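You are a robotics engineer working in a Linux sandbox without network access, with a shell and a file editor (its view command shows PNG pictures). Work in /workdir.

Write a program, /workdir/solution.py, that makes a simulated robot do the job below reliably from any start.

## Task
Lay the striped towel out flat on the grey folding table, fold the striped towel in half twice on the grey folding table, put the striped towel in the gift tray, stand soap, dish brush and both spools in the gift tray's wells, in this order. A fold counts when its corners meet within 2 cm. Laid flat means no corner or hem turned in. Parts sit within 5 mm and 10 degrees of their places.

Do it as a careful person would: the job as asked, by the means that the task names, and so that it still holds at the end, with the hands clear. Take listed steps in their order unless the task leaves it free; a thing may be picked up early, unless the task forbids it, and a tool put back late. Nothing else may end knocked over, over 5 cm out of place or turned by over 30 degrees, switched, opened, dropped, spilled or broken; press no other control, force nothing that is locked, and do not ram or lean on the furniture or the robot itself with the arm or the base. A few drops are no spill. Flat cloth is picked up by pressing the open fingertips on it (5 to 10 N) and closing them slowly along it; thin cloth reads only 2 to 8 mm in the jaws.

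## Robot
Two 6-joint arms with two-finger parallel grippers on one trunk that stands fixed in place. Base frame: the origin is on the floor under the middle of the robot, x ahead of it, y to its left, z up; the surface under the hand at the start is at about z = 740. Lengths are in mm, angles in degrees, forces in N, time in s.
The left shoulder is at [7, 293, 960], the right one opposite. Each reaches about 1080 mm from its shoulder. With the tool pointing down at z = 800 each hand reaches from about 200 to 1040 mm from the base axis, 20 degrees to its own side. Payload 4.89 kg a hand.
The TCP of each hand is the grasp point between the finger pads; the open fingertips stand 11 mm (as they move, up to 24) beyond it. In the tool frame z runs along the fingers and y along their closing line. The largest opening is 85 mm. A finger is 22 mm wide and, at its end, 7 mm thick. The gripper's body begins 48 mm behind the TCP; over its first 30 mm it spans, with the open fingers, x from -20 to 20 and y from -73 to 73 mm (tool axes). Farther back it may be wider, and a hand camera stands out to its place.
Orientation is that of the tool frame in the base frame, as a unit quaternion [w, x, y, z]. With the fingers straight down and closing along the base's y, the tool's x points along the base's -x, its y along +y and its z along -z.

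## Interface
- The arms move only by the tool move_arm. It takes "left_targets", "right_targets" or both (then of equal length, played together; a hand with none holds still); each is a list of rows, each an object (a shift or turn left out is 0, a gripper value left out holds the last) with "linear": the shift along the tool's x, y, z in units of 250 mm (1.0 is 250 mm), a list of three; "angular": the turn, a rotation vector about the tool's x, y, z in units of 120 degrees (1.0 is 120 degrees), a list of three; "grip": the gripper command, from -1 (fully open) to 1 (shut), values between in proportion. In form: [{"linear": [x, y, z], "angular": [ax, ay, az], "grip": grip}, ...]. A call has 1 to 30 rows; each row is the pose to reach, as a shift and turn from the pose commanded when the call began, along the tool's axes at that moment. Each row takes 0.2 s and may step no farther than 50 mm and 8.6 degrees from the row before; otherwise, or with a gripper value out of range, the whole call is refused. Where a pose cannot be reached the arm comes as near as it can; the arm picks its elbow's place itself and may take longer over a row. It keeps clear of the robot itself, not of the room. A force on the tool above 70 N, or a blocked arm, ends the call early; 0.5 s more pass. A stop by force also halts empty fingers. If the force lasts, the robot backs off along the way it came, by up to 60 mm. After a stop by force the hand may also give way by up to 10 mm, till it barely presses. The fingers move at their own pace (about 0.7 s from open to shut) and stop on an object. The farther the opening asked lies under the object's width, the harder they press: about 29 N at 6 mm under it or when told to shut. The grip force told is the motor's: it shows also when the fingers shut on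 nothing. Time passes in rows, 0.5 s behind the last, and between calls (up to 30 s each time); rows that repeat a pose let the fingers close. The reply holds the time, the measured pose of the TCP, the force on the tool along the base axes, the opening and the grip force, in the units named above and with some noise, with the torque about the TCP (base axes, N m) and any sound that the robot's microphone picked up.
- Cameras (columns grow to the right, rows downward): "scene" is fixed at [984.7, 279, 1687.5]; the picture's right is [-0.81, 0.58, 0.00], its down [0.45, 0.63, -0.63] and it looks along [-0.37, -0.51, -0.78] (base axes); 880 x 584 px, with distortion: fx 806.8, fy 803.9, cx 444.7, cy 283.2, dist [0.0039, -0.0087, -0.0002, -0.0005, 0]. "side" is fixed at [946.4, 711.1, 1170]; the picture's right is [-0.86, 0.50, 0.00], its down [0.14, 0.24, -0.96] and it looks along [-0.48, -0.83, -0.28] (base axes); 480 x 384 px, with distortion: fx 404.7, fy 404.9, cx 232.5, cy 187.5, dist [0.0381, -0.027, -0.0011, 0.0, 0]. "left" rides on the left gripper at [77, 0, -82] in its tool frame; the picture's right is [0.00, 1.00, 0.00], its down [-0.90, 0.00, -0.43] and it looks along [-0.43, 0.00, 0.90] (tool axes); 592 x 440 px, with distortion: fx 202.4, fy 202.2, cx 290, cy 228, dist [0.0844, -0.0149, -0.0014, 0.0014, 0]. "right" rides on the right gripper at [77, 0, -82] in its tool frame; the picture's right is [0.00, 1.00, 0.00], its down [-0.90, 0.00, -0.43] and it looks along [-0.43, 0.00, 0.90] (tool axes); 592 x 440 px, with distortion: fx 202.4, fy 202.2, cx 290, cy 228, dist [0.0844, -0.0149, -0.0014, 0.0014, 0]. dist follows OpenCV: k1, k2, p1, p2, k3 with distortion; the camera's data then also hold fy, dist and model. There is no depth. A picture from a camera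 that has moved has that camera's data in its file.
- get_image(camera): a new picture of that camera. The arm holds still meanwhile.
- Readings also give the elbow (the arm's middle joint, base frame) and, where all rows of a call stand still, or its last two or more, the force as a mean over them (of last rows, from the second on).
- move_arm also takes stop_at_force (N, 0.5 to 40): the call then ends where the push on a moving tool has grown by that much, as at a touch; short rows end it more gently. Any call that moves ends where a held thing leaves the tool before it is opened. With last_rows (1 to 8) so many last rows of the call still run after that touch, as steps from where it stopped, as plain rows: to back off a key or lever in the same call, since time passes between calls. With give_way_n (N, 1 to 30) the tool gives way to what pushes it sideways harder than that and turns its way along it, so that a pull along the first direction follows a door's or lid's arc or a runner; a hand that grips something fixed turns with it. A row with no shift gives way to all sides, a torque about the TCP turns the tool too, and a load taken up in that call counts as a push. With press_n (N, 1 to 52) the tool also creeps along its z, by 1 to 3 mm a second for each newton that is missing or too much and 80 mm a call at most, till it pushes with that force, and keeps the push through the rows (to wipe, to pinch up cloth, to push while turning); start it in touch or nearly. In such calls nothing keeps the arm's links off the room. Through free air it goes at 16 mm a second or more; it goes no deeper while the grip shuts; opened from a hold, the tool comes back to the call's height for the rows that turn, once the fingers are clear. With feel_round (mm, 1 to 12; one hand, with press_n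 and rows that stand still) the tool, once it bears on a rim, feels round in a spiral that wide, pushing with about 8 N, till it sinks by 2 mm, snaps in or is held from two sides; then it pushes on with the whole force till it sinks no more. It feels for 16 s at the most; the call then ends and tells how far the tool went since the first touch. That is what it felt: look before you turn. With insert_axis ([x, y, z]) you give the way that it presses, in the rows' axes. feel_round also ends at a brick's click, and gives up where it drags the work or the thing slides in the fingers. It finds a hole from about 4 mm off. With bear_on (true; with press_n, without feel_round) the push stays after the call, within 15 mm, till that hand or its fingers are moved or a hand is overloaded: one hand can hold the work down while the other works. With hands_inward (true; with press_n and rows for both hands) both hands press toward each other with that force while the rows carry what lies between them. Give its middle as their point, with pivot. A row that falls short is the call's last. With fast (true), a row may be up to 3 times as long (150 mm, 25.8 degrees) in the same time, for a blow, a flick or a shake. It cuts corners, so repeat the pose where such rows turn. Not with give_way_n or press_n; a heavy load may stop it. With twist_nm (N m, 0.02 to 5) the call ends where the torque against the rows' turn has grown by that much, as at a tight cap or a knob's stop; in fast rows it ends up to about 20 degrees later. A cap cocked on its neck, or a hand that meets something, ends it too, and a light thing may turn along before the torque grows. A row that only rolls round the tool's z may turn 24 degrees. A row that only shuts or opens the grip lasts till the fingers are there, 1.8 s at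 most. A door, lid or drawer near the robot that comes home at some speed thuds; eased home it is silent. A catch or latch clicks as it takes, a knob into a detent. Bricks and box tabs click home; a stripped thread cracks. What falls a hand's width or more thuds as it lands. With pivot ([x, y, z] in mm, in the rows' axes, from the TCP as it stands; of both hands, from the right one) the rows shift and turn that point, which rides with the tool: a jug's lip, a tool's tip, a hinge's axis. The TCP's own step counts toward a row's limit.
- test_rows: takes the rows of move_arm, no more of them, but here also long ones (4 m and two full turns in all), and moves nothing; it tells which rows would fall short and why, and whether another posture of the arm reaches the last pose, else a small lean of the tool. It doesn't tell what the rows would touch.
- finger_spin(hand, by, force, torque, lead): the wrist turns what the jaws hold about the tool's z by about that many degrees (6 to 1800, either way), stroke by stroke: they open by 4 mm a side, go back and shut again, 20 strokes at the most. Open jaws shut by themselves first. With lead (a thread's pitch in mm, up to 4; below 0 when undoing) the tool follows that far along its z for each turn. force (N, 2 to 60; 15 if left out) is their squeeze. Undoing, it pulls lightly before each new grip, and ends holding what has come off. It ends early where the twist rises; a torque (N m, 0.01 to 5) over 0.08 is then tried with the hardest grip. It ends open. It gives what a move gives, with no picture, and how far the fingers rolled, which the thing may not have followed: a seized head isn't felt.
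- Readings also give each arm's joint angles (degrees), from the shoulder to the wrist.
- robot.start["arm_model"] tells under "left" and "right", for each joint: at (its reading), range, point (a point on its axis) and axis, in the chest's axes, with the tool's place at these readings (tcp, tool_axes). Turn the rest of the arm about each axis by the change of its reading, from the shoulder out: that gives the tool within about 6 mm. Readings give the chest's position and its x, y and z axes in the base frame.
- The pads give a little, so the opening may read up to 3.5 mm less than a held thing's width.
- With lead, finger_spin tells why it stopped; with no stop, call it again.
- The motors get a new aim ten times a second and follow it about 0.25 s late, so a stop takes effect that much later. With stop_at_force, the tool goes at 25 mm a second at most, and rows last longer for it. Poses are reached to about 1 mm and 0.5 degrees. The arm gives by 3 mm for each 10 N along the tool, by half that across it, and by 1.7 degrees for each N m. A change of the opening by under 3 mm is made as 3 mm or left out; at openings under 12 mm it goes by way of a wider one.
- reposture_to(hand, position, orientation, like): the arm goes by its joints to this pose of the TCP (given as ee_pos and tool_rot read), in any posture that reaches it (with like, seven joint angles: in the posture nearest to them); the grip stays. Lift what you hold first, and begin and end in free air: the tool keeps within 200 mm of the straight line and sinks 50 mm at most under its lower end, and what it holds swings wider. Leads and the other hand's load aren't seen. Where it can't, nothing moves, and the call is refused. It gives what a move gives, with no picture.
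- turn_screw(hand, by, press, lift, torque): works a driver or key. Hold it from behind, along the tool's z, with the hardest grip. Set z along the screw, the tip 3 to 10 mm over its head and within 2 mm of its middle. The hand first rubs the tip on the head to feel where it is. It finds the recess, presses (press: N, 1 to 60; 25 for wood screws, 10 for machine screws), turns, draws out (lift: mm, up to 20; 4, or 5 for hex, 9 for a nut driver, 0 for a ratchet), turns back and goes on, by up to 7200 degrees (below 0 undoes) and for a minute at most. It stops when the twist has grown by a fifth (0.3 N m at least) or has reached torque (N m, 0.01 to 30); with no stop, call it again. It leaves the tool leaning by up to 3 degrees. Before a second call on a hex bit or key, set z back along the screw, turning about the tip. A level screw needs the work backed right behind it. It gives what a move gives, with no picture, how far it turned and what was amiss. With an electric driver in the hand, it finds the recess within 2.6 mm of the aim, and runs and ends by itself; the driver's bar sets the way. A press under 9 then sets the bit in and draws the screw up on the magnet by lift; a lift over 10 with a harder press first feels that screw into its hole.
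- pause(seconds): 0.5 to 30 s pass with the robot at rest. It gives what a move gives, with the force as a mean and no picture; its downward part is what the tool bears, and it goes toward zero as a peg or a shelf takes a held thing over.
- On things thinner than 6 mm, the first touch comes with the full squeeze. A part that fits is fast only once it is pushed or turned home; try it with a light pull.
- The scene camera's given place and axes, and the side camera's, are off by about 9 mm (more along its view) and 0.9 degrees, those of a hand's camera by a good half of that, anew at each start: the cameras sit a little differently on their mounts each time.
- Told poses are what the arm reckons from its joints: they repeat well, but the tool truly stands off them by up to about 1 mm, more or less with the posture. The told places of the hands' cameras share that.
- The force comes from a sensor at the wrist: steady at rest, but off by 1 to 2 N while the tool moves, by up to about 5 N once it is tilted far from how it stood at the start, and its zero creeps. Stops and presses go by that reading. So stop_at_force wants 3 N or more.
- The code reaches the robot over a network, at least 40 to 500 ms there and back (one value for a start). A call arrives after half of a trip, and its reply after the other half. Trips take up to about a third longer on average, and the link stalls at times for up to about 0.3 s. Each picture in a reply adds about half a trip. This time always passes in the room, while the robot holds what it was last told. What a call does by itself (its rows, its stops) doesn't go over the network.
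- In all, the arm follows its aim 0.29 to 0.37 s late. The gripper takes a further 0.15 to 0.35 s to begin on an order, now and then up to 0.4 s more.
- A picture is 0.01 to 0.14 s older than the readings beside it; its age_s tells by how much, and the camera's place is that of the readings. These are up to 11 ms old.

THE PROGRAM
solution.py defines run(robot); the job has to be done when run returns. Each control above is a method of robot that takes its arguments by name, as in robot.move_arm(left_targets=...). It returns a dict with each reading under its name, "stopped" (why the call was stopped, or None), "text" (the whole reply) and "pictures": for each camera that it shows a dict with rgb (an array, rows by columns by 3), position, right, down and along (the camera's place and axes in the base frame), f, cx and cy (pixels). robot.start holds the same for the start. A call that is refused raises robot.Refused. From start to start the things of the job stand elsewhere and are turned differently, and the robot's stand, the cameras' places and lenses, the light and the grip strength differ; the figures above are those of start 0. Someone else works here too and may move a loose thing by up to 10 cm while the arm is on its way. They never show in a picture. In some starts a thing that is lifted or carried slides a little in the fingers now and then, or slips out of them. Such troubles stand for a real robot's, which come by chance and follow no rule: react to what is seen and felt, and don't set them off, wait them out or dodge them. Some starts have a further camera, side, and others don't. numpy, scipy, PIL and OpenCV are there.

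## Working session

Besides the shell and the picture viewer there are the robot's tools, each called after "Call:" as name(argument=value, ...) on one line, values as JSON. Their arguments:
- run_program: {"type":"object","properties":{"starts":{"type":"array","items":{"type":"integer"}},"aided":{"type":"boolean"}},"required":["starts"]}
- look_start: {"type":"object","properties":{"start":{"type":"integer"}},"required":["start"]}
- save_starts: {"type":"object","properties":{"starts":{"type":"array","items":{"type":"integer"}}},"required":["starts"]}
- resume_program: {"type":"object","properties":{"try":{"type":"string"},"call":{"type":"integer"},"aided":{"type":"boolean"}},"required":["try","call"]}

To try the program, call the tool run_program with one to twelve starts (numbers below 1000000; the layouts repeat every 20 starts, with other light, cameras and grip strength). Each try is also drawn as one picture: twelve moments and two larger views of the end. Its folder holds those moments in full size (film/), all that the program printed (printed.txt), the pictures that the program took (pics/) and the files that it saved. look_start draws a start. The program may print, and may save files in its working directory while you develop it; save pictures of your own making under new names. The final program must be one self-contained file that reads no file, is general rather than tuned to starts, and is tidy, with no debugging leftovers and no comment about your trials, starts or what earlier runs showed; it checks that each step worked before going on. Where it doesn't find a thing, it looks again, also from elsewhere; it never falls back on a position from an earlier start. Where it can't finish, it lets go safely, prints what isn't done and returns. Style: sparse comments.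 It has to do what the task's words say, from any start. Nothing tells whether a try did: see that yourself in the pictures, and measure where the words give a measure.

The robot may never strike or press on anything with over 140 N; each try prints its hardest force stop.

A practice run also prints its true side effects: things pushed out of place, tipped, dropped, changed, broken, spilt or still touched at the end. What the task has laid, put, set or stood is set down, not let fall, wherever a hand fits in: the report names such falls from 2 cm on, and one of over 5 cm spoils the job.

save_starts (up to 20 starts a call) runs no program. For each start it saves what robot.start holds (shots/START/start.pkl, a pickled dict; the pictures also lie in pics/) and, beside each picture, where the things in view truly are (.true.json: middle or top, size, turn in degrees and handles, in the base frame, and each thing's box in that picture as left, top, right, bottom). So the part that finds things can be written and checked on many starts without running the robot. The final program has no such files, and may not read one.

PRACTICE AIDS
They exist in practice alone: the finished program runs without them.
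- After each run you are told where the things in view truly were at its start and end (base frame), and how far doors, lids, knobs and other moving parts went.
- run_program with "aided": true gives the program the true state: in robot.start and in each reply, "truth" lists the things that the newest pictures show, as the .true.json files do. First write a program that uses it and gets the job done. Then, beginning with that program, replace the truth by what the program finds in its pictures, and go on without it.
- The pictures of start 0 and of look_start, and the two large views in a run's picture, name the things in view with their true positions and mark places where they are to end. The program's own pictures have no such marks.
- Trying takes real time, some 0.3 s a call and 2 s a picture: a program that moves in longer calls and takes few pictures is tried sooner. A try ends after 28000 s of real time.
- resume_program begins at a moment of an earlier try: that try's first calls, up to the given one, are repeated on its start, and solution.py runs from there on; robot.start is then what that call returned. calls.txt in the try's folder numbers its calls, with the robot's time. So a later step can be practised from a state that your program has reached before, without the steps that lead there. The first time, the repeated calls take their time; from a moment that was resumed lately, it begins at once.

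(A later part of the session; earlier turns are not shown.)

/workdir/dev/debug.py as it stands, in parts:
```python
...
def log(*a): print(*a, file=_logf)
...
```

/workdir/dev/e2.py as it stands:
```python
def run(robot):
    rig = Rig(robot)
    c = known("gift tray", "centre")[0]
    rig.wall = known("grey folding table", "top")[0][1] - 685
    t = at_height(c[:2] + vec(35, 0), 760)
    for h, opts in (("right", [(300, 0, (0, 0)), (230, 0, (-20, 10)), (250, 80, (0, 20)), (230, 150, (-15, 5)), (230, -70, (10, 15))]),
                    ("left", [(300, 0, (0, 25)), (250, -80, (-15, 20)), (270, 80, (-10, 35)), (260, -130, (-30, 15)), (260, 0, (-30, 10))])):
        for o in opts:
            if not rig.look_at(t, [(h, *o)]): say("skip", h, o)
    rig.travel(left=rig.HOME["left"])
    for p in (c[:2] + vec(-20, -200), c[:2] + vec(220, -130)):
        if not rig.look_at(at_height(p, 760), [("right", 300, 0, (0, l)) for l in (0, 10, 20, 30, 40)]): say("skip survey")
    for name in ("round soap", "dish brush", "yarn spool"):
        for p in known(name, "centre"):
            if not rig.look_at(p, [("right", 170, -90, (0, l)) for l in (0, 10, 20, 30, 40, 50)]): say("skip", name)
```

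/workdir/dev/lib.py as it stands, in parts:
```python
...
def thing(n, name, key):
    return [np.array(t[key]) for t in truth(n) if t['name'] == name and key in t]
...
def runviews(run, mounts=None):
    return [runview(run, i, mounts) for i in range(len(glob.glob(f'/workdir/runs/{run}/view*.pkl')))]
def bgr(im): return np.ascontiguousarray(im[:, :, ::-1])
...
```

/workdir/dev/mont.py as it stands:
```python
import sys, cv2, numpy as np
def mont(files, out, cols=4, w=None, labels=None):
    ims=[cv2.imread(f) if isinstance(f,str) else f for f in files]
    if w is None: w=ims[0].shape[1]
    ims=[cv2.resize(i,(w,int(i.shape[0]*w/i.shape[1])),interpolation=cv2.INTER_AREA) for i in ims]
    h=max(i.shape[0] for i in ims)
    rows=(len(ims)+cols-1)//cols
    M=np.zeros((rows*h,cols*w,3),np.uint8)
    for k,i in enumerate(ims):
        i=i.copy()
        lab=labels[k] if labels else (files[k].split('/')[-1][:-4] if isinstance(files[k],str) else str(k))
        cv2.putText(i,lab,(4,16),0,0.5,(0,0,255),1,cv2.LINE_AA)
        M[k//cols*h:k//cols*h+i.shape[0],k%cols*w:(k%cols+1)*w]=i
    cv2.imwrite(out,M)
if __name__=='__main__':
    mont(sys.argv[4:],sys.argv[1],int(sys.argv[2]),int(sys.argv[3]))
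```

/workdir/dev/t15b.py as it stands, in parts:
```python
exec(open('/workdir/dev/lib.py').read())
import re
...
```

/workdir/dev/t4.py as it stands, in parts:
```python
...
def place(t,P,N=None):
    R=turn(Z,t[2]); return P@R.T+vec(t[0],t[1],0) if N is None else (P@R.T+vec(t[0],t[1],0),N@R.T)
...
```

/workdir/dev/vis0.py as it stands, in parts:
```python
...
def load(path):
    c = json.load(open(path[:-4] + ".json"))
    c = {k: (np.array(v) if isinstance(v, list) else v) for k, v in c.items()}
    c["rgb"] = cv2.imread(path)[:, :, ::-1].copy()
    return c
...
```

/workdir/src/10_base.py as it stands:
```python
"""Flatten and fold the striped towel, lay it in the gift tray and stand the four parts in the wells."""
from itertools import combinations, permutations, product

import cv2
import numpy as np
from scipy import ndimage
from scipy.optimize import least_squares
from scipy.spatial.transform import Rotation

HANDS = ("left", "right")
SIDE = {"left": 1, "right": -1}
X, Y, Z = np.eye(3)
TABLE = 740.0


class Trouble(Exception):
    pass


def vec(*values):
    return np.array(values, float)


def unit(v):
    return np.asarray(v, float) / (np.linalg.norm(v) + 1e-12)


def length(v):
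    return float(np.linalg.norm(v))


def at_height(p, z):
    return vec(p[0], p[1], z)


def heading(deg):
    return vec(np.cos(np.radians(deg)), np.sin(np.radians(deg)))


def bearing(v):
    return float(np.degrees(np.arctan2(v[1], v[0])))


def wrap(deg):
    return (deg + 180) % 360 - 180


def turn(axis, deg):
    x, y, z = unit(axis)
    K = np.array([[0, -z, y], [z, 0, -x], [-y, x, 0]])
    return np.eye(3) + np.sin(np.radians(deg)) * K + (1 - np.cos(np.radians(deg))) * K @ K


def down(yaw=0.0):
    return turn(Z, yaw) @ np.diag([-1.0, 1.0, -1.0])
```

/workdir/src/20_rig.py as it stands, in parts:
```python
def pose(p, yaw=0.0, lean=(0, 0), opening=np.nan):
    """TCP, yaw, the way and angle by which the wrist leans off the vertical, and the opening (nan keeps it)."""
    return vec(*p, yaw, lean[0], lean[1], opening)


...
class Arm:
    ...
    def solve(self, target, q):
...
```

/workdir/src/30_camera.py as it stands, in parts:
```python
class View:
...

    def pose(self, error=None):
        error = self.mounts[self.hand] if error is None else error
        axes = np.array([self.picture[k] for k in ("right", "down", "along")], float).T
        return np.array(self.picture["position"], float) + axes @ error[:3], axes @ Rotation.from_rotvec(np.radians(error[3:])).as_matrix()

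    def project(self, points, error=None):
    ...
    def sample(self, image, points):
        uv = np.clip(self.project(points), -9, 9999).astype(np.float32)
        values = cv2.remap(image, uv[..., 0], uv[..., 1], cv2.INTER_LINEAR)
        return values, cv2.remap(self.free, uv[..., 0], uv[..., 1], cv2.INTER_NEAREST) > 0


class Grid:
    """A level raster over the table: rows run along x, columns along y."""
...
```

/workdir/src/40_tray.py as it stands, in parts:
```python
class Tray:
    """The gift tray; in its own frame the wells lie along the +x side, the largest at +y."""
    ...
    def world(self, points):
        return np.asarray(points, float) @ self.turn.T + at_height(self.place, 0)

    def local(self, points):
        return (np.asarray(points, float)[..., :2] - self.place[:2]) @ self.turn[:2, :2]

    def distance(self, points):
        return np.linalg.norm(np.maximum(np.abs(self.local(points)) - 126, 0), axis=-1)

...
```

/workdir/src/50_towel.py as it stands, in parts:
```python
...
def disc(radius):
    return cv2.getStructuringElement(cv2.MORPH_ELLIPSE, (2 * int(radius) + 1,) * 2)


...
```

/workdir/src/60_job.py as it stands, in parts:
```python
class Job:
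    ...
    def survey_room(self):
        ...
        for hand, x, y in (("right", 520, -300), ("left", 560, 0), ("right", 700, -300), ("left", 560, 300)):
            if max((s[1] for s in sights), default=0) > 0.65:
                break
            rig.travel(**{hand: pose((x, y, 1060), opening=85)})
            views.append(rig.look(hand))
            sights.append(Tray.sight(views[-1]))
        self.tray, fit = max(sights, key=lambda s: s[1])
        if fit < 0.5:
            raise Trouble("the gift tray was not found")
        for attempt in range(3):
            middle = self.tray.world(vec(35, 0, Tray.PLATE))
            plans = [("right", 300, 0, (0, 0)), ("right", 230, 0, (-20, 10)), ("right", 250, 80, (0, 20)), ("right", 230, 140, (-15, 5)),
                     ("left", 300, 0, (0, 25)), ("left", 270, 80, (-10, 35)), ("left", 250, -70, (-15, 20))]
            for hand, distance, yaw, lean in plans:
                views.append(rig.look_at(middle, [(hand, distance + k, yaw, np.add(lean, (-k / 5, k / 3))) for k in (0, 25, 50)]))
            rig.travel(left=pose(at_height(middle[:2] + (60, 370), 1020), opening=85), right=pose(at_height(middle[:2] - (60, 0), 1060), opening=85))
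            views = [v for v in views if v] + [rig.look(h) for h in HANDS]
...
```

View /workdir/view/a.png

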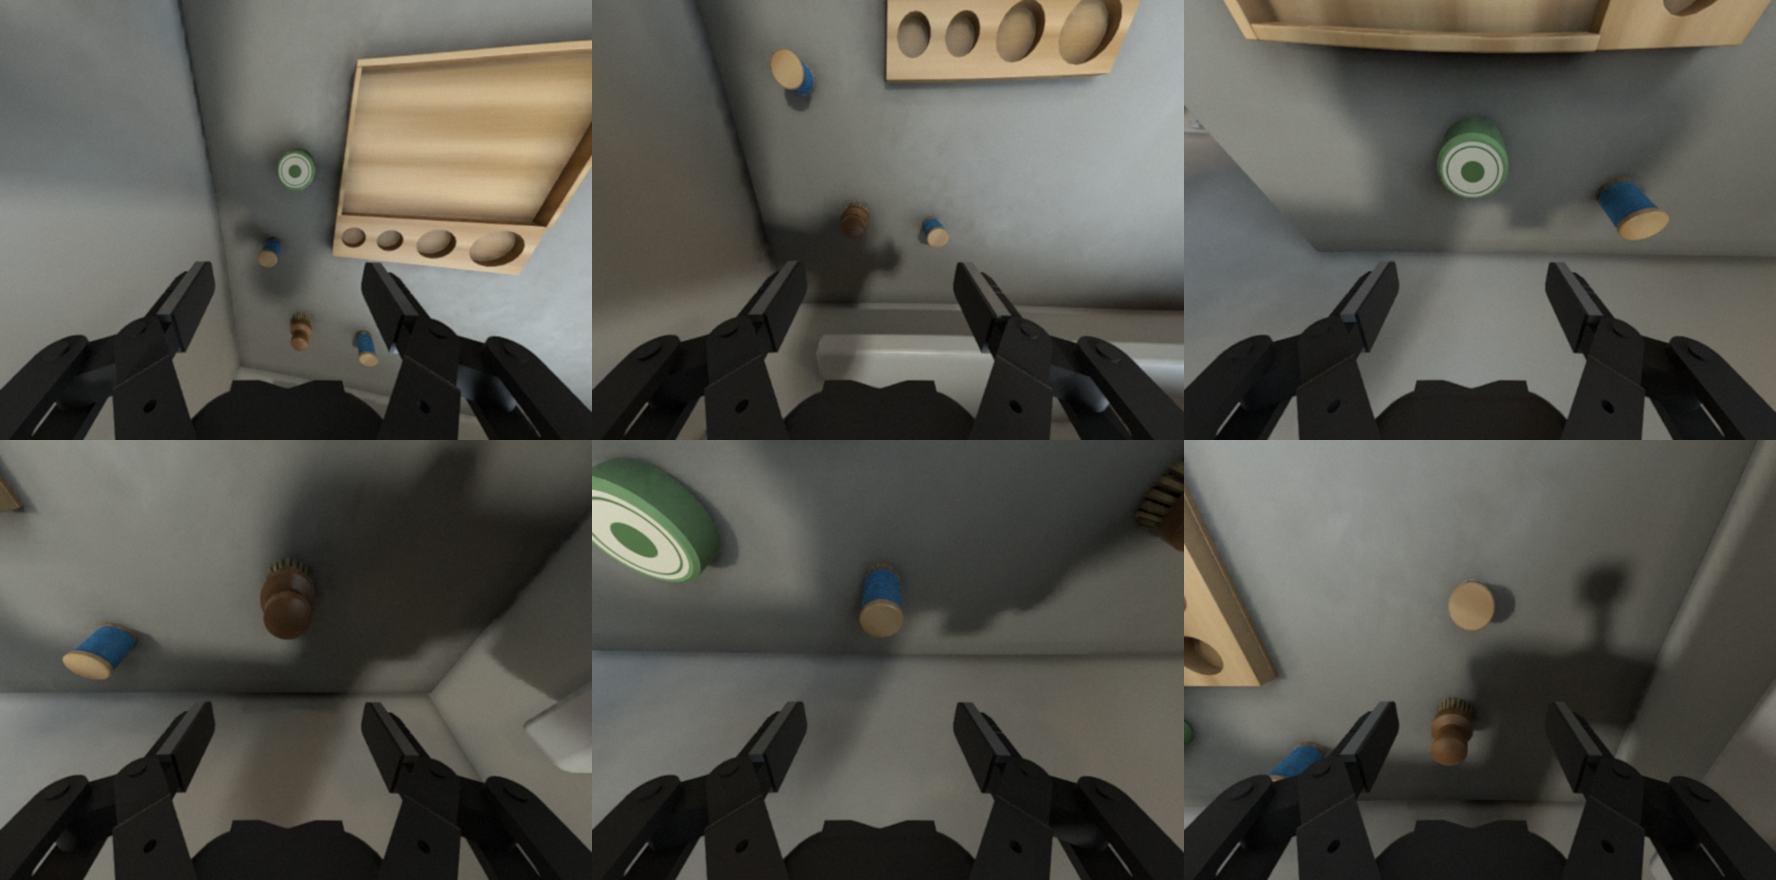

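```bash
cd /workdir; cat > dev/p1.py <<'EOF'
exec(open('/workdir/dev/lib.py').read())
rows=[]
for name in ('dish brush','yarn spool','round soap'):
    c=[]
    for d in sorted(glob.glob('/workdir/runs/016_start*')):
        n=int(d.split('start')[1])
        for v in runviews(os.path.basename(d)):
            for p in thing(n,name,'centre'):
                o=v.pose()[0]; r=p-o; el=np.degrees(np.arctan2(-r[2],length(r[:2]))); side=unit(np.cross(r,Z))
                a,z=np.meshgrid(np.arange(-35,35,0.33),np.arange(80,-20,-0.33))
                im,s=v.sample(v.rgb,at_height(p,740)+a[...,None]*side+z[...,None]*Z)
                if s.all(): c.append((el+length(r)*0.08,el,im))
    c.sort(key=lambda k:k[0]); ims=[]
    for _,el,im in c[:7]:
        im=np.uint8(np.clip(bgr(im)*(170/np.percentile(im,90)),0,255))
        for z in range(0,70,10): cv2.line(im,(0,int((80-z)/0.33)),(12,int((80-z)/0.33)),(0,0,255),1)
        for a in range(-30,40,10): cv2.line(im,(int((a+35)/0.33),0),(int((a+35)/0.33),10),(0,0,255),1)
        cv2.putText(im,'%.0f'%el,(170,290),0,0.5,(0,0,255)); ims.append(im)
    rows.append(np.hstack(ims))
cv2.imwrite('/workdir/view/a.png',np.vstack(rows))
EOF
python3 dev/p1.py
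```

```text
(no output)
```

View /workdir/view/a.png

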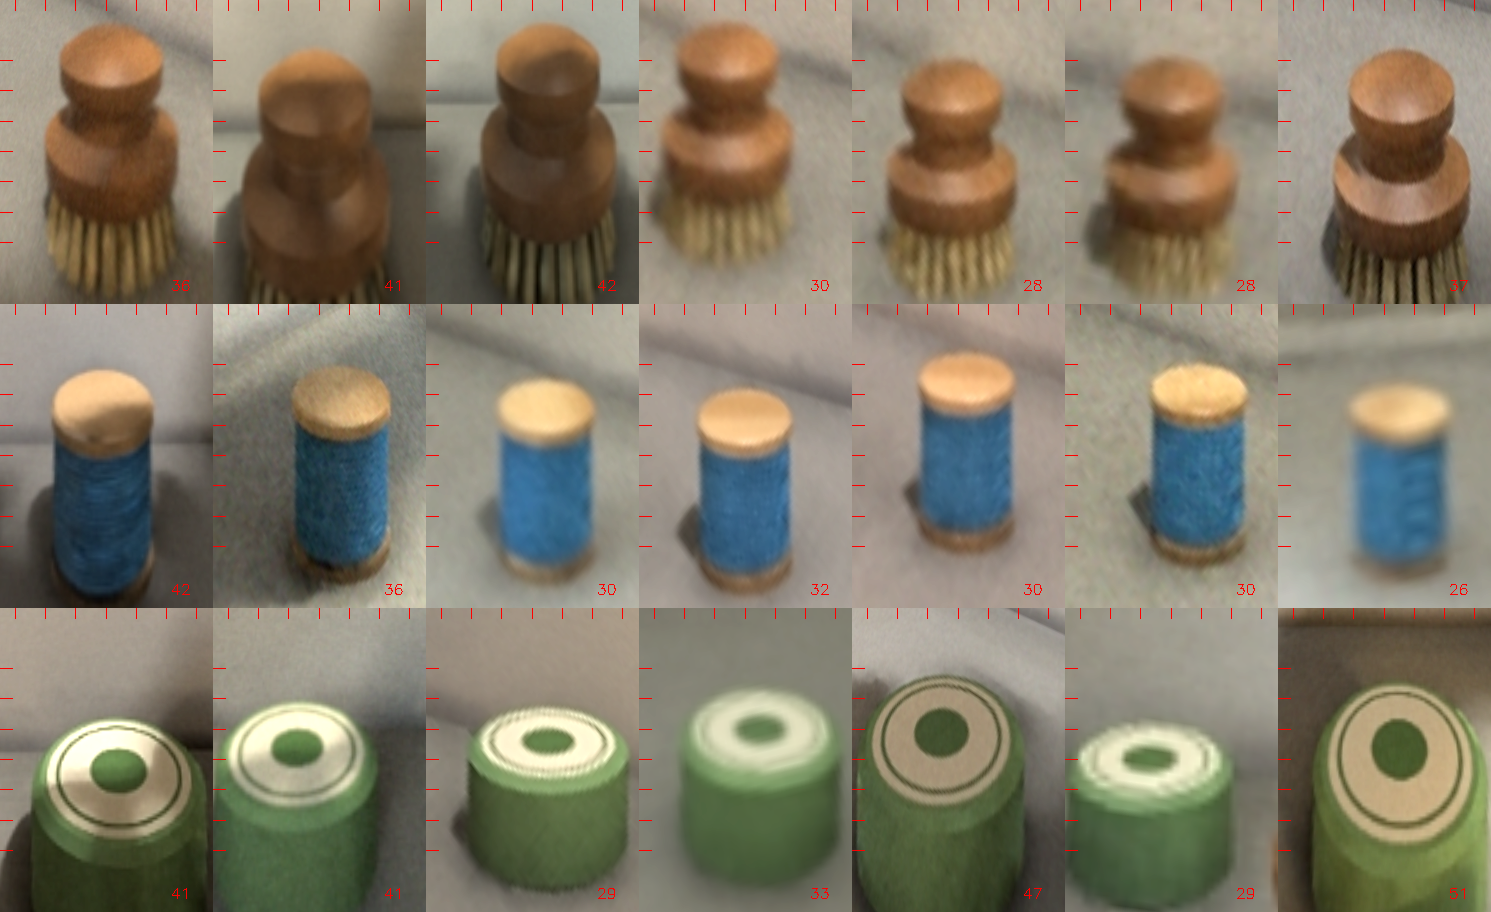

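```bash
cd /workdir; cat > src/55_parts.py <<'EOF'
class Kind:
    """A round part, as convex pieces (colour layer, rings of height and radius) from the foot up; `tint` marks layer 0."""

    def __init__(self, name, radius, height, grip, tint, pieces):
        self.name, self.radius, self.height, self.grip, self.tint, self.pieces = name, radius, height, grip, vec(*tint), pieces


SOAP = Kind("soap", 26.5, 34, 17, (-3.6, -3.0), [(0, [(0, 25), (3, 26.5), (30, 26.5), (34, 23.5)]), (1, [(34, 23)]), (0, [(34.1, 8.5)])])
BRUSH = Kind("dish brush", 22, 63, 18, (3.6, 0), [(1, [(0, 21.5), (19, 20)]), (0, [(19, 21), (23, 22), (31, 22), (37, 13)]),
                                                  (0, [(37, 12.5), (46, 12.5)]), (0, [(45, 12.5), (50, 17), (57, 17), (63, 8)])])
SPOOL = Kind("spool", 16, 50, 22, (-1.4, 1.0), [(1, [(0, 16), (3, 16)]), (0, [(3, 15.2), (47, 15.2)]), (1, [(47, 16), (50, 16)])])
KINDS = SOAP, BRUSH, SPOOL, SPOOL


def chroma(view):
    return np.dstack([view.log[..., 0] - view.log[..., 1], view.log[..., 2] - view.log[..., 1]])


class Part:
    RING = np.array([heading(a) for a in range(0, 360, 15)])

    def __init__(self, kind, middle, axis=Z):
        self.kind, self.middle, self.axis, self.score = kind, np.asarray(middle, float), unit(axis), 0.0
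        self.foot = self.middle - kind.height / 2 * self.axis
        self.upright = self.axis[2] > 0.7

    def spheres(self):
        r, side = min(self.kind.radius, 12), self.RING[::3] @ self.frame()
        return np.array([(*(self.foot + z * self.axis + (self.kind.radius - r) * d), r)
                         for z in np.linspace(r - 2, self.kind.height - r + 2, 4) for d in side])

    def frame(self):
        first = unit(np.cross(self.axis, X if self.upright else Z))
        return np.array([first, np.cross(self.axis, first)])

    def outlines(self, view):
        """The pieces' layers and points in the picture, the farthest first."""
        side = self.RING @ self.frame()
        pieces = self.kind.pieces[::1 if (view.pose()[0] - self.middle) @ self.axis > 0 else -1]
        return [(layer, view.project(np.vstack([self.foot + z * self.axis + r * side for z, r in rings]))) for layer, rings in pieces]

    def draw(self, view, low, size, blur):
        """How much of each pixel of a patch the two layers cover."""
        image = np.zeros((3 * size[1], 3 * size[0], 2), np.uint8)
        for layer, uv in self.outlines(view):
            cv2.fillConvexPoly(image, cv2.convexHull(np.int32(16 * (3 * (uv - low) + 1))), (255 * (1 - layer), 255 * layer), shift=4)
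        return cv2.GaussianBlur(np.float32(cv2.resize(image, size, interpolation=cv2.INTER_AREA)) / 255, (0, 0), blur)

    def compare(self, view, blur):
        """A function that gives the colour errors of a part near this one, and the score of this one; None if it hardly shows."""
        uv = np.vstack([uv for _, uv in self.outlines(view)])
        margin = 4 + 2 * blur + np.ptp(uv, axis=0).min() / 12
        low, high = np.int32(np.maximum(uv.min(0) - margin, 0)), np.int32(np.minimum(uv.max(0) + margin, view.free.shape[::-1]))
        if min(high - low) < 12 or max(high - low) > 330:
            return None
        size, window = tuple((high - low).tolist()), np.s_[low[1]:high[1], low[0]:high[0]]
        body = self.draw(view, low, size, 0.5).sum(2) > 0.5
        if (body * view.free[window]).sum() < 0.75 * max(body.sum(), 0.6 * cv2.contourArea(cv2.convexHull(np.float32(uv))), 60):
            return None
        used = (cv2.dilate(np.uint8(body), disc(margin)) * view.free[window]) > 0
        seen = cv2.GaussianBlur(chroma(view)[window], (0, 0), blur * 0.7)[used]

        def explain(part):
            cover = np.c_[part.draw(view, low, size, np.hypot(0.7 * blur, 1))[used], np.ones(len(seen))]
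            colours = np.linalg.solve(cover.T @ cover + np.diag([3, 3, 0]), cover.T @ seen)
            return seen - cover @ colours, colours, cover[:, 0].sum() / body.sum()

        errors, colours, share = explain(self)
        weight = 1 / np.sqrt(1 + (errors ** 2).sum(1, keepdims=True) / (4 * (errors ** 2).sum(1).mean()))
        score = (1 - errors.var(0).sum() / seen.var(0).sum()) * (np.clip(1.6 * colours[0] @ self.kind.tint, 0, 1) if share > 0.15 else 0.9)
        return (lambda part: (weight * explain(part)[0]).ravel() / np.sqrt(len(seen) * seen.var(0).sum()) * len(seen) ** 0.25), score

    def fit(self, views, ways=(X, Y), blurs=(4, 3, 2, 1.5, 1, 1)):
        """The part shifted along the ways, and turned if it lies, so that it matches the views."""
        def changed(part, x):
            return Part(self.kind, part.middle + x[:len(ways)] @ ways, turn(Z, 2 * x[len(ways):].sum()) @ part.axis)

        part, steps = self, 0.6 * np.eye(len(ways) + (not self.upright))
        for blur in blurs:
            tests = [t for v in views for t in [part.compare(v, blur)] if t]
            if not tests:
                return part
            errors = [np.concatenate([t[0](changed(part, x)) for t in tests]) for x in (0 * steps[0], *steps, *-steps)]
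            J = (np.array(errors[1:len(steps) + 1]) - errors[len(steps) + 1:]).T / 1.2
            part = changed(part, np.clip(-1.2 * np.linalg.solve(J.T @ J + 1e-5 * np.eye(len(steps)), J.T @ errors[0]), -7, 7))
        scores = [t[1] for v in views for t in [part.compare(v, 1.5)] if t]
        part.score = np.mean(sorted(scores)[(len(scores) - 1) // 2:]) if scores else 0
        return part

    @classmethod
    def hints(cls, kind, views):
        """Where patches of the kind's colour show that have about its size."""
        found = []
        for view in views:
            colour = cv2.GaussianBlur(chroma(view), (0, 0), 1.2)
            patches = cv2.morphologyEx(np.uint8((colour - np.median(colour[view.free > 0], axis=0)) @ kind.tint > 0.9) * view.free, cv2.MORPH_OPEN, disc(1))
            _, _, stats, centres = cv2.connectedComponentsWithStats(cv2.morphologyEx(patches, cv2.MORPH_CLOSE, disc(2)))
            position, axes = view.pose()
            for area, uv in zip(stats[1:, 4], centres[1:]):
                ray = axes @ (*cv2.undistortPoints(uv[None, None], view.K, view.dist).ravel(), 1)
                depth = (TABLE + 0.6 * kind.height - position[2]) / min(ray[2], -1e-6)
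                if depth < 900 and 0.06 < area * (depth / view.K[0, 0]) ** 2 / length(ray) / (2 * kind.radius * kind.height) < 2.5 and area > 20:
                    found.append((position + depth * ray)[:2])
        return found
EOF
cat > dev/p2.py <<'EOF'
exec(open('/workdir/dev/lib.py').read())
cal=pickle.load(open('/workdir/dev/cal016.pkl','rb')); 
N={'soap':'round soap','dish brush':'dish brush','spool':'yarn spool'}
print(type(cal), list(cal.items())[0] if isinstance(cal,dict) else cal[0])
EOF
python3 dev/p2.py
```

```text
<class 'dict'> (0, {'left': array([-8.9, -2. ,  1.6, -0.5, -0.1, -0.1]), 'right': array([ 0.2,  3.7, -1. , -0. ,  0.5, -0.4])})
```

```bash
cd /workdir; cat >> src/55_parts.py <<'EOF'


def find_parts(views, tray, near=None):
    """The parts that the views show, standing or lying; no more of a kind than the job has."""
    parts = []
    for kind in dict.fromkeys(KINDS):
        found, tried = [], []
        for xy in Part.hints(kind, views):
            if any(length(xy - p) < 14 for p in tried + [f.middle[:2] for f in found]) or tray.local(xy)[1] > 200:
                continue
            tried.append(xy)
            on_tray = tray.distance(xy) == 0
            part = Part(kind, at_height(xy, TABLE + kind.height / 2 + 8 * on_tray)).fit(views, (X, Y, Z)[:2 + on_tray])
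            if part.score < 0.72 and not on_tray:
                lying = [Part(kind, at_height(xy, TABLE + kind.radius), at_height(heading(a), 0)).fit(views, blurs=(4, 3)) for a in range(0, 360, 45)]
                part = max(part, max(lying, key=lambda p: p.score).fit(views), key=lambda p: p.score)
            found.append(part)
        found.sort(key=lambda p: -p.score)
        found = [p for i, p in enumerate(found) if p.score > 0.55 and all(length(p.middle - q.middle) > 25 for q in found[:i])]
        parts += found[:KINDS.count(kind)]
    return parts
EOF
cat > dev/p2.py <<'EOF'
exec(open('/workdir/dev/lib.py').read())
cal=pickle.load(open('/workdir/dev/cal016.pkl','rb')); 
N={'soap':'round soap','dish brush':'dish brush','spool':'yarn spool'}
for n in sorted(cal):
    V=runviews('016_start%d'%n,cal[n]); tray=Tray(*thing(n,'gift tray','centre')[0][:2],0); t=time.time()
    P=find_parts(V[8:10],tray); out=[]
    for p in P:
        T=min(thing(n,N[p.kind.name],'centre'),key=lambda c:length(c-p.middle))
        v=min(V[10:],key=lambda v:length(v.project(p.middle)-(290,190))); q=p.fit([v])
        out.append('%s%s %s %.2f>%s %.2f'%(p.kind.name[:2],'' if p.upright else 'L',(p.middle-T)[:2],p.score,(q.middle-T)[:2],q.score))
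    print(n,'%.1fs'%(time.time()-t),' | '.join(out).replace('  ',' '))
EOF
python3 dev/p2.py
```

```text
0 1.4s di [-3.1 0.1] 0.88>[ 0.4 -0. ] 0.81 | sp [2.2 1.2] 0.88>[0.9 0.7] 0.90
1 2.8s so [ 0.5 -0.6] 0.91>[-0.5 -0.3] 0.88 | di [-1.1 1. ] 0.92>[-0.6 0.9] 0.91 | sp [0.2 1.6] 0.88>[0.1 1.8] 0.88
2 0.8s so [0.3 1.4] 0.95>[0.2 2.3] 0.93 | di [-0.4 2.3] 0.90>[0.4 2. ] 0.89
3 3.3s so [ 2. -0.4] 0.98>[0.7 0.2] 0.90 | di [ 0.7 -0.7] 0.86>[-0.5 0.3] 0.82 | sp [-0.4 1.5] 0.85>[0.3 1.5] 0.83
5 1.9s so [2.3 0. ] 0.69>[ 1.5 -0.4] 0.92 | di [ 0.6 -0.2] 0.87>[ 0.5 -0.2] 0.81 | sp [-0.9 0.8] 0.74>[0.7 1.1] 0.89
7 0.6s so [ 0.9 -0. ] 0.83>[ 0.4 -0. ] 0.89 | di [0.5 0. ] 0.88>[-0.3 0.1] 0.78
9 3.2s di [-1.3 1. ] 0.77>[-0.8 1.7] 0.88 | sp [-1.8 1.3] 0.88>[-0.9 2.1] 0.88
12 1.2s so [ 0.7 -1.2] 0.92>[ 0.5 -0.7] 0.88 | di [-0.3 -1. ] 0.89>[-0.3 -1. ] 0.94 | sp [ 0.1 -0.6] 0.93>[0.4 0.6] 0.88
13 1.4s so [ 0.7 -0.1] 0.95>[-0. -0.5] 0.90 | di [-7.7 1.4] 0.75>[ 0.4 -0.9] 0.87 | sp [0.9 0.2] 0.93>[ 0.3 -0.2] 0.92
16 2.1s so [0.3 1.1] 0.94>[0.7 1.2] 0.87 | sp [-1.4 1.2] 0.93>[-0.2 2.3] 0.89
18 1.3s soL [-3.3 5.4] 0.58>[ 0.1 12.9] 0.53 | di [-0.2 -1.1] 0.91>[-0. -1.1] 0.89 | sp [0.4 0.5] 0.93>[1. 1.7] 0.89
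19 1.4s spL [ 9.9 20. ] 0.67>[11.9 19.8] 0.07/workdir/src/55_parts.py:53: RuntimeWarning: invalid value encountered in cast
  low, high = np.int32(np.maximum(uv.min(0) - margin, 0)), np.int32(np.minimum(uv.max(0) + margin, view.free.shape[::-1]))
```

```bash
cd /workdir; cat > dev/p3.py <<'EOF'
exec(open('/workdir/dev/lib.py').read())
cal=pickle.load(open('/workdir/dev/cal016.pkl','rb')); 
N={'soap':'round soap','dish brush':'dish brush','spool':'yarn spool'}
ims=[]
for n in (0,2,7,9,16,18,19):
    V=runviews('016_start%d'%n,cal[n])[8:10]
    for v in V:
        im=bgr(v.rgb).copy()
        for kind,col in zip((SOAP,BRUSH,SPOOL),((0,255,0),(0,0,255),(255,255,0))):
            for xy in Part.hints(kind,[v]): cv2.circle(im,tuple(np.int32(v.project(at_height(xy,740+0.6*kind.height))).tolist()),20,col,1)
            for T in thing(n,N[kind.name],'centre'):
                t=Part(kind,T).compare(v,1.5); cv2.putText(im,'%.2f'%t[1] if t else '-',tuple(np.int32(v.project(T)+(20,0)).tolist()),0,0.6,col,1)
        ims.append(im[:400,40:520])
mont(ims,'/workdir/view/a.png',5,380)
EOF
python3 dev/p3.py
```

```text
/workdir/dev/p3.py:12: RuntimeWarning: invalid value encountered in cast
  t=Part(kind,T).compare(v,1.5); cv2.putText(im,'%.2f'%t[1] if t else '-',tuple(np.int32(v.project(T)+(20,0)).tolist()),0,0.6,col,1)
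```

View /workdir/view/a.png

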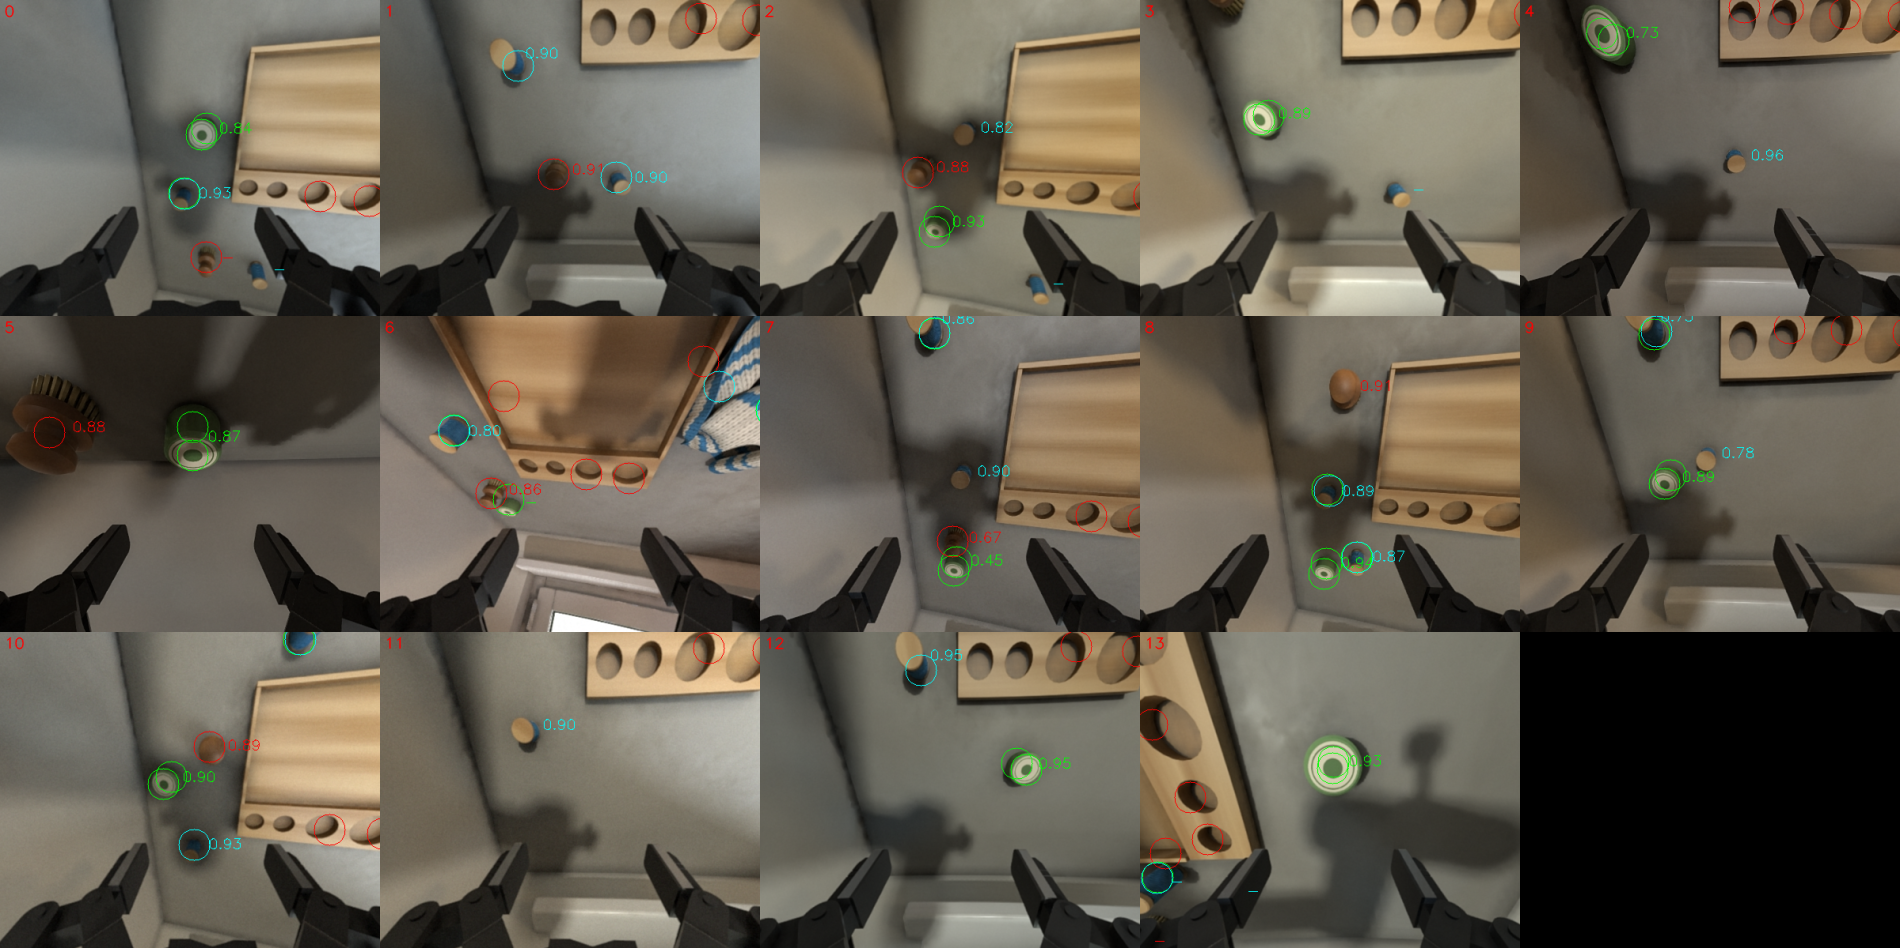

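```bash
cd /workdir; cat > dev/p4.py <<'EOF'
exec(open('/workdir/dev/lib.py').read())
cal=pickle.load(open('/workdir/dev/cal016.pkl','rb')); 
N={'soap':'round soap','dish brush':'dish brush','spool':'yarn spool'}
np.set_printoptions(precision=2)
R={k:[] for k in N}; Gs=[]; W=[]
for n in cal:
    for v in runviews('016_start%d'%n,cal[n]):
        ch=chroma(v); g=np.median(ch[v.free>0],axis=0)
        tr=Tray(*thing(n,'gift tray','centre')[0][:2],0); a,s=v.sample(ch,tr.world(np.array([[(89,50,759),(89,-18,759),(89,-70,759)]])))
        if s.all(): W.append(a[0].mean(0)-g)
        for kind in (SOAP,BRUSH,SPOOL):
            for T in thing(n,N[kind.name],'centre'):
                p=Part(kind,T)
                with np.errstate(all='ignore'): t=p.compare(v,1.5)
                if t and t[1]>0.7:
                    c=p.draw(v,np.zeros(2),(592,440),1)
                    if min((c[...,0]>0.9).sum(),(c[...,1]>0.9).sum())>10: R[kind.name].append([*(ch[c[...,0]>0.9].mean(0)-g),*(ch[c[...,1]>0.9].mean(0)-g)])
for k in R: print(k,len(R[k])); print(np.percentile(R[k],(2,15,50,85,98),axis=0))
print('wood',np.percentile(W,(2,15,50,85,98),axis=0))
EOF
python3 dev/p4.py
```

```text
soap 91
[[-0.27 -0.39 -0.08 -0.14]
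 [-0.25 -0.33 -0.05 -0.1 ]
 [-0.23 -0.31 -0.02 -0.08]
 [-0.21 -0.28 -0.01 -0.05]
 [-0.18 -0.26  0.02  0.  ]]
dish brush 80
[[ 0.24 -0.37  0.03 -0.41]
 [ 0.25 -0.31  0.07 -0.34]
 [ 0.28 -0.27  0.1  -0.28]
 [ 0.3  -0.24  0.14 -0.2 ]
 [ 0.33 -0.22  0.19 -0.15]]
spool 181
[[-0.55  0.19  0.1  -0.31]
 [-0.51  0.25  0.13 -0.28]
 [-0.48  0.29  0.16 -0.25]
 [-0.42  0.32  0.18 -0.22]
 [-0.37  0.36  0.2  -0.17]]
wood [[ 0.13 -0.32]
 [ 0.14 -0.29]
 [ 0.17 -0.25]
 [ 0.2  -0.19]
 [ 0.24 -0.16]]
```

```bash
cd /workdir; python3 - <<'EOF'
s=open('src/55_parts.py').read()
a=s.index("class Part:")
s='''class Kind:
    """A round part, as convex pieces (layer, rings of height and radius) from the foot up, and the colours of its two layers."""

    def __init__(self, name, radius, height, grip, colours, pieces):
        self.name, self.radius, self.height, self.grip, self.colours, self.pieces = name, radius, height, grip, np.array(colours), pieces


SOAP = Kind("soap", 26.5, 34, 17, [(-0.23, -0.31), (-0.02, -0.08)],
            [(0, [(0, 25), (3, 26.5), (30, 26.5), (34, 23.5)]), (1, [(34, 23)]), (0, [(34.1, 8.5)])])
BRUSH = Kind("dish brush", 22, 63, 18, [(0.28, -0.27), (0.1, -0.28)],
             [(1, [(0, 21.5), (19, 20)]), (0, [(19, 21), (23, 22), (31, 22), (37, 13)]), (0, [(37, 12.5), (46, 12.5)]),
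              (0, [(45, 12.5), (50, 17), (57, 17), (63, 8)])])
SPOOL = Kind("spool", 16, 50, 24, [(-0.48, 0.29), (0.16, -0.25)],
             [(1, [(0, 16), (3, 16)]), (0, [(3, 15.2), (47, 15.2)]), (1, [(47, 16), (50, 16)])])
KINDS = SOAP, BRUSH, SPOOL, SPOOL


'''+s[a:]
s=s.replace("chroma(view)[window]","view.chroma[window]")
s=s.replace('''        margin = 4 + 2 * blur + np.ptp(uv, axis=0).min() / 12
''','''        if np.abs(uv).max() > 2000:
            return None
        margin = 4 + 2 * blur + np.ptp(uv, axis=0).min() / 12
''')
s=s.replace("return seen - cover @ colours, colours, cover[:, 0].sum() / body.sum()","return seen - cover @ colours, colours[:2] + colours[2], cover[:, :2].sum(0) / body.sum()")
s=s.replace("errors, colours, share =","errors, colours, shares =")
s=s.replace('''        score = (1 - errors.var(0).sum() / seen.var(0).sum()) * (np.clip(1.6 * colours[0] @ self.kind.tint, 0, 1) if share > 0.15 else 0.9)
''','''        off = np.linalg.norm(colours - self.kind.colours, axis=1) - 0.3 * np.linalg.norm(self.kind.colours, axis=1)
        score = 1 - errors.var(0).sum() / seen.var(0).sum() - 5 * np.maximum(off, 0) @ shares
''')
s=s.replace("blurs=(4, 3, 2, 1.5, 1, 1)","blurs=(4, 3, 2, 1.2, 1)")
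a=s.index("    @classmethod\n    def hints")
s=s[:a]+'''
def hints(kind, views, grid):
    """Places where a patch of about the kind's size stands out in one of its colours, the clearest first."""
    found = []
    for colour, height in [(kind.colours[0], 0.6)] + [(kind.colours[1], 1)] * (kind is SPOOL):
        best, points = np.zeros(grid.shape, np.float32), grid.points(TABLE + height * kind.height)
        for view in views:
            values, seen = view.sample(view.chroma, points)
            likeness = np.float32(np.clip(1 - np.linalg.norm(values - colour, axis=2) / length(colour), 0, 1) * seen)
            inner, outer = (cv2.GaussianBlur(likeness, (0, 0), k * kind.radius / grid.step) for k in (0.6, 1.5))
            best = np.maximum(best, inner - outer)
        found += [(best[i, j], grid.xy((i, j))) for i, j in np.argwhere((best == cv2.dilate(best, disc(20 / grid.step))) & (best > 0.07))]
    return [xy for _, xy in sorted(found, key=lambda f: -f[0])]


def find_parts(kind, count, views, tray, known):
    """Up to `count` parts of a kind that stand or lie outside the wells."""
    grid, found = Grid(tray.place[:2] + (110, -90), vec(400, 290), 3), []
    for axes in ([Z], [at_height(heading(a), 0) for a in range(0, 360, 30)]):
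        for xy in hints(kind, views, grid)[:14] if len(found) < count else ():
            if all(length(xy - p.middle[:2]) > p.kind.radius + 8 for p in found + known) and len(found) < count:
                on_tray = tray.distance(xy) == 0
                guesses = [Part(kind, at_height(xy, TABLE + 15 * on_tray + (kind.height / 2 if a[2] else kind.radius)), a).fit(views, blurs=()) for a in axes]
                part = max(guesses, key=lambda p: p.score)
                part = part.fit(views, (X, Y, Z)[:2 + on_tray]) if part.score > 0.15 else part
                if part.score > 0.68 and all(length(part.middle - p.middle) > 28 for p in found + known):
                    found.append(part)
    return found
'''
open('src/55_parts.py','w').write(s)
s=open('src/30_camera.py').read()
s=s.replace('''    def pose(self, error=None):''','''    @cached_property
    def chroma(self):
        """Red and blue against green, measured from the grey of the table."""
        values = self.log[..., ::2] - self.log[..., 1:2]
        some = values[self.free > 0][::23]
        grey = np.median(some[some[:, 0] - some[:, 1] < np.percentile(some[:, 0] - some[:, 1], 15) + 0.22], axis=0)
        return values - grey

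    def pose(self, error=None):''')
open('src/30_camera.py','w').write(s)
s=open('src/10_base.py').read()
s=s.replace("from itertools","from functools import cached_property\nfrom itertools")
open('src/10_base.py','w').write(s)
s=open('dev/p2.py').read()
s=s.replace("P=find_parts(V[8:10],tray); out=[]","P=[]; out=[]\n    for k in (SOAP,BRUSH,SPOOL): P+=find_parts(k,KINDS.count(k),V[0:2]+V[8:10],tray,P)")
open('dev/p2.py','w').write(s)
EOF
python3 dev/p2.py
```

```text
0 0.6s di [ 0.8 -0.4] 0.92>[ 0.4 -0. ] 0.81 | sp [1.3 0. ] 0.93>[0.9 0.7] 0.90 | sp [-0.7 0. ] 0.90>[ 0.2 -0.2] 0.96
1 0.6s di [-0.4 0.1] 0.93>[-0.6 0.9] 0.91 | sp [0.1 1.1] 0.87>[0. 1.8] 0.88 | sp [-0.6 1.5] 0.88>[-0.5 2.6] 0.87
2 0.6s di [0.1 1.8] 0.90>[0.4 2. ] 0.89 | sp [-0.5 1.7] 0.89>[-0.6 2.4] 0.93 | sp [-5.  1.4] 0.88>[0.1 1.6] 0.93
3 1.6s soL [-12.9 13.9] 0.70>[-9.4 7.3] -0.26 | di [ 0.6 -0.3] 0.87>[-0.5 0.3] 0.82 | sp [-0.3 1.8] 0.87>[0.3 1.5] 0.83
5 0.5s di [ 0.9 -0.3] 0.88>[ 0.5 -0.2] 0.81 | sp [1.1 1.1] 0.81>[0.6 1.6] 0.83 | sp [-0.2 0.4] 0.72>[0.7 1.1] 0.89
7 1.3s di [3. 3.8] 0.73>[-0.3 0.1] 0.78 | sp [-0.3 -0.3] 0.92>[ 0.4 -0.1] 0.94
9 1.1s di [-2.8 1.6] 0.77>[-0.8 1.7] 0.88 | sp [-1.3 1.5] 0.89>[-0.9 2.1] 0.88
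12 0.5s di [-0.2 -1. ] 0.88>[-0.3 -1. ] 0.93 | sp [ 0.6 -0. ] 0.92>[0.5 0.9] 0.86 | sp [ 0.4 -0.5] 0.94>[0.4 0.5] 0.88
13 0.5s di [ 0.3 -0.6] 0.95>[ 0.4 -0.9] 0.86 | sp [0.4 0.1] 0.89>[ 0.3 -0.2] 0.92 | sp [0.4 1.3] 0.92>[0.1 0.2] 0.94
16 0.5s di [-0.5 0.7] 0.84>[-1.2 1.2] 0.81 | sp [-1.1 1.2] 0.93>[-0.2 2.3] 0.78 | sp [0.1 2.1] 0.86>[0.5 2.7] 0.84
18 1.2s di [ 0.6 -0.8] 0.90>[-0. -1.1] 0.85 | sp [1.4 0.5] 0.94>[1. 1.7] 0.89
19 0.5s di [1.2 7.6] 0.84>[ 0.1 -0.9] 0.91 | sp [-0.4 0.2] 0.94>[-0.4 0.9] 0.95 | sp [-0.8 2.5] 0.85>[-0.3 1.1] 0.96
```

```bash
cd /workdir; cat > dev/p5.py <<'EOF'
exec(open('/workdir/dev/lib.py').read())
cal=pickle.load(open('/workdir/dev/cal016.pkl','rb')); 
for n in (0,1,2,3,7):
    V=runviews('016_start%d'%n,cal[n]); V=V[:2]+V[8:10]; tray=Tray(*thing(n,'gift tray','centre')[0][:2],0); T=thing(n,'round soap','centre')[0]
    H=hints(SOAP,V,Grid(tray.place[:2] + (110, -90), vec(400, 290), 3))
    print(n,[(h-T[:2]).round() for h in H[:4]],[round(Part(SOAP,at_height(h,757)).fit(V,blurs=()).score,2) for h in H[:4]],[round(Part(SOAP,at_height(h,757)).fit(V).score,2) for h in H[:4]],round(Part(SOAP,T).fit(V,blurs=()).score,2))
EOF
python3 dev/p5.py
```

```text
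0 [array([-2., 18.])] [np.float64(-0.4)] [np.float64(-0.37)] 0.86
1 [array([-21.,   9.])] [np.float64(-0.32)] [np.float64(-0.01)] 0.89
2 [array([-20.,  14.])] [np.float64(-0.19)] [np.float64(0.45)] 0.94
3 [array([-16.,  17.])] [np.float64(-0.07)] [np.float64(0.68)] 0.96
7 [array([-9., 21.])] [np.float64(-0.35)] [np.float64(-0.09)] 0.84
```

```bash
cd /workdir; python3 - <<'EOF'
s=open('src/55_parts.py').read()
s=s.replace('''    for colour, height in [(kind.colours[0], 0.6)] + [(kind.colours[1], 1)] * (kind is SPOOL):''','''    for colour, height, out in ((kind.colours[0], 0.6, 0.9 - 0.5 * (kind is BRUSH)), (kind.colours[int(kind is SPOOL)], 1, 0)):''')
s=s.replace('''            values, seen = view.sample(view.chroma, points)
''','''            toward = (view.pose()[0] - points) * (1, 1, 0)
            values, seen = view.sample(view.chroma, points + out * kind.radius * toward / np.maximum(np.linalg.norm(toward, axis=2, keepdims=True), 60))
''')
s=s.replace("if part.score > 0.15 else part","if part.score > -0.1 else part").replace("blurs=(4, 3, 2, 1.2, 1)","blurs=(4, 4, 3, 2, 1.2, 1)")
open('src/55_parts.py','w').write(s)
EOF
python3 dev/p2.py
```

```text
0 0.6s so [ 1.4 -0.4] 0.92>[ 1. -0.3] 0.92 | di [ 0.9 -0.5] 0.92>[ 0.4 -0.1] 0.81 | sp [1.3 0. ] 0.93>[0.9 0.7] 0.90 | sp [-0.7 -0. ] 0.90>[ 0.2 -0.2] 0.96
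1 0.7s so [ 0.6 -0.6] 0.89>[-0.5 -0.3] 0.87 | di [-0.4 0.1] 0.93>[-0.6 0.9] 0.91 | sp [-0.6 1.5] 0.88>[-0.5 2.6] 0.87 | sp [0.1 1.1] 0.87>[0. 1.8] 0.88
2 0.7s so [0.4 1.3] 0.96>[0.2 2.3] 0.88 | di [0.1 1.8] 0.90>[0.4 2. ] 0.89 | sp [-0.5 1.7] 0.89>[-0.6 2.4] 0.93 | sp [-5.2 1.4] 0.88>[0.2 1.6] 0.93
3 1.6s so [ 1.9 -0.1] 0.98>[0.7 0.2] 0.85 | di [0.6 4.4] 0.80>[-0.5 0.3] 0.82 | sp [-0.2 1.8] 0.87>[0.3 1.4] 0.83
5 0.7s so [2.2 0.1] 0.68>[ 1.5 -0.4] 0.89 | di [ 0.9 -0.3] 0.88>[ 0.5 -0.2] 0.81 | sp [1.1 1. ] 0.81>[0.7 1.7] 0.83 | sp [-0.2 0.3] 0.72>[0.7 1.1] 0.89
7 0.8s so [1. 0.] 0.87>[0.3 0. ] 0.85 | di [1.2 1.6] 0.84>[-0.3 0.1] 0.78 | sp [-0.4 -0.3] 0.92>[ 0.4 -0.1] 0.94 | sp [2. 1.4] 0.83>[-0.1 0.1] 0.96
9 0.8s di [-1.4 1.2] 0.77>[-0.8 1.7] 0.88 | sp [-1.3 1.5] 0.89>[-1.  2.1] 0.88 | sp [1.2 0.8] 0.90>[-0.1 2.2] 0.87
12 0.6s so [ 0.7 -1.3] 0.93>[ 0.5 -0.7] 0.69 | di [-0.2 -0.9] 0.88>[-0.3 -1. ] 0.93 | sp [ 0.6 -0. ] 0.92>[0.5 0.9] 0.86 | sp [ 0.4 -0.5] 0.94>[0.4 0.6] 0.88
13 0.7s so [ 0.8 -0.2] 0.91>[-0. -0.5] 0.90 | di [ 0.3 -0.6] 0.95>[ 0.4 -0.9] 0.86 | sp [0.4 0.1] 0.89>[ 0.3 -0.2] 0.92 | sp [0.4 1.2] 0.92>[0.1 0.3] 0.94
16 0.6s so [0.3 1.2] 0.92>[0.7 1.2] 0.81 | di [-0.4 0.7] 0.84>[-1.2 1.2] 0.81 | sp [-1.1 1.2] 0.93>[-0.2 2.3] 0.78 | sp [0.2 2.1] 0.86>[0.5 2.7] 0.84
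18 1.3s so [1.7 0.2] 0.89>[ 1.1 -0.1] 0.95 | di [ 0.6 -0.7] 0.90>[-0. -1.1] 0.85 | sp [1.3 0.5] 0.94>[0.9 1.7] 0.89
19 0.6s so [-0.1 0.2] 0.96>[-0.1 0.2] 0.96 | di [0.1 1. ] 0.92>[ 0. -0.9] 0.91 | sp [-0.8 2.5] 0.85>[-0.3 1.1] 0.96 | sp [-0.4 0.3] 0.94>[-0.4 0.9] 0.95
```

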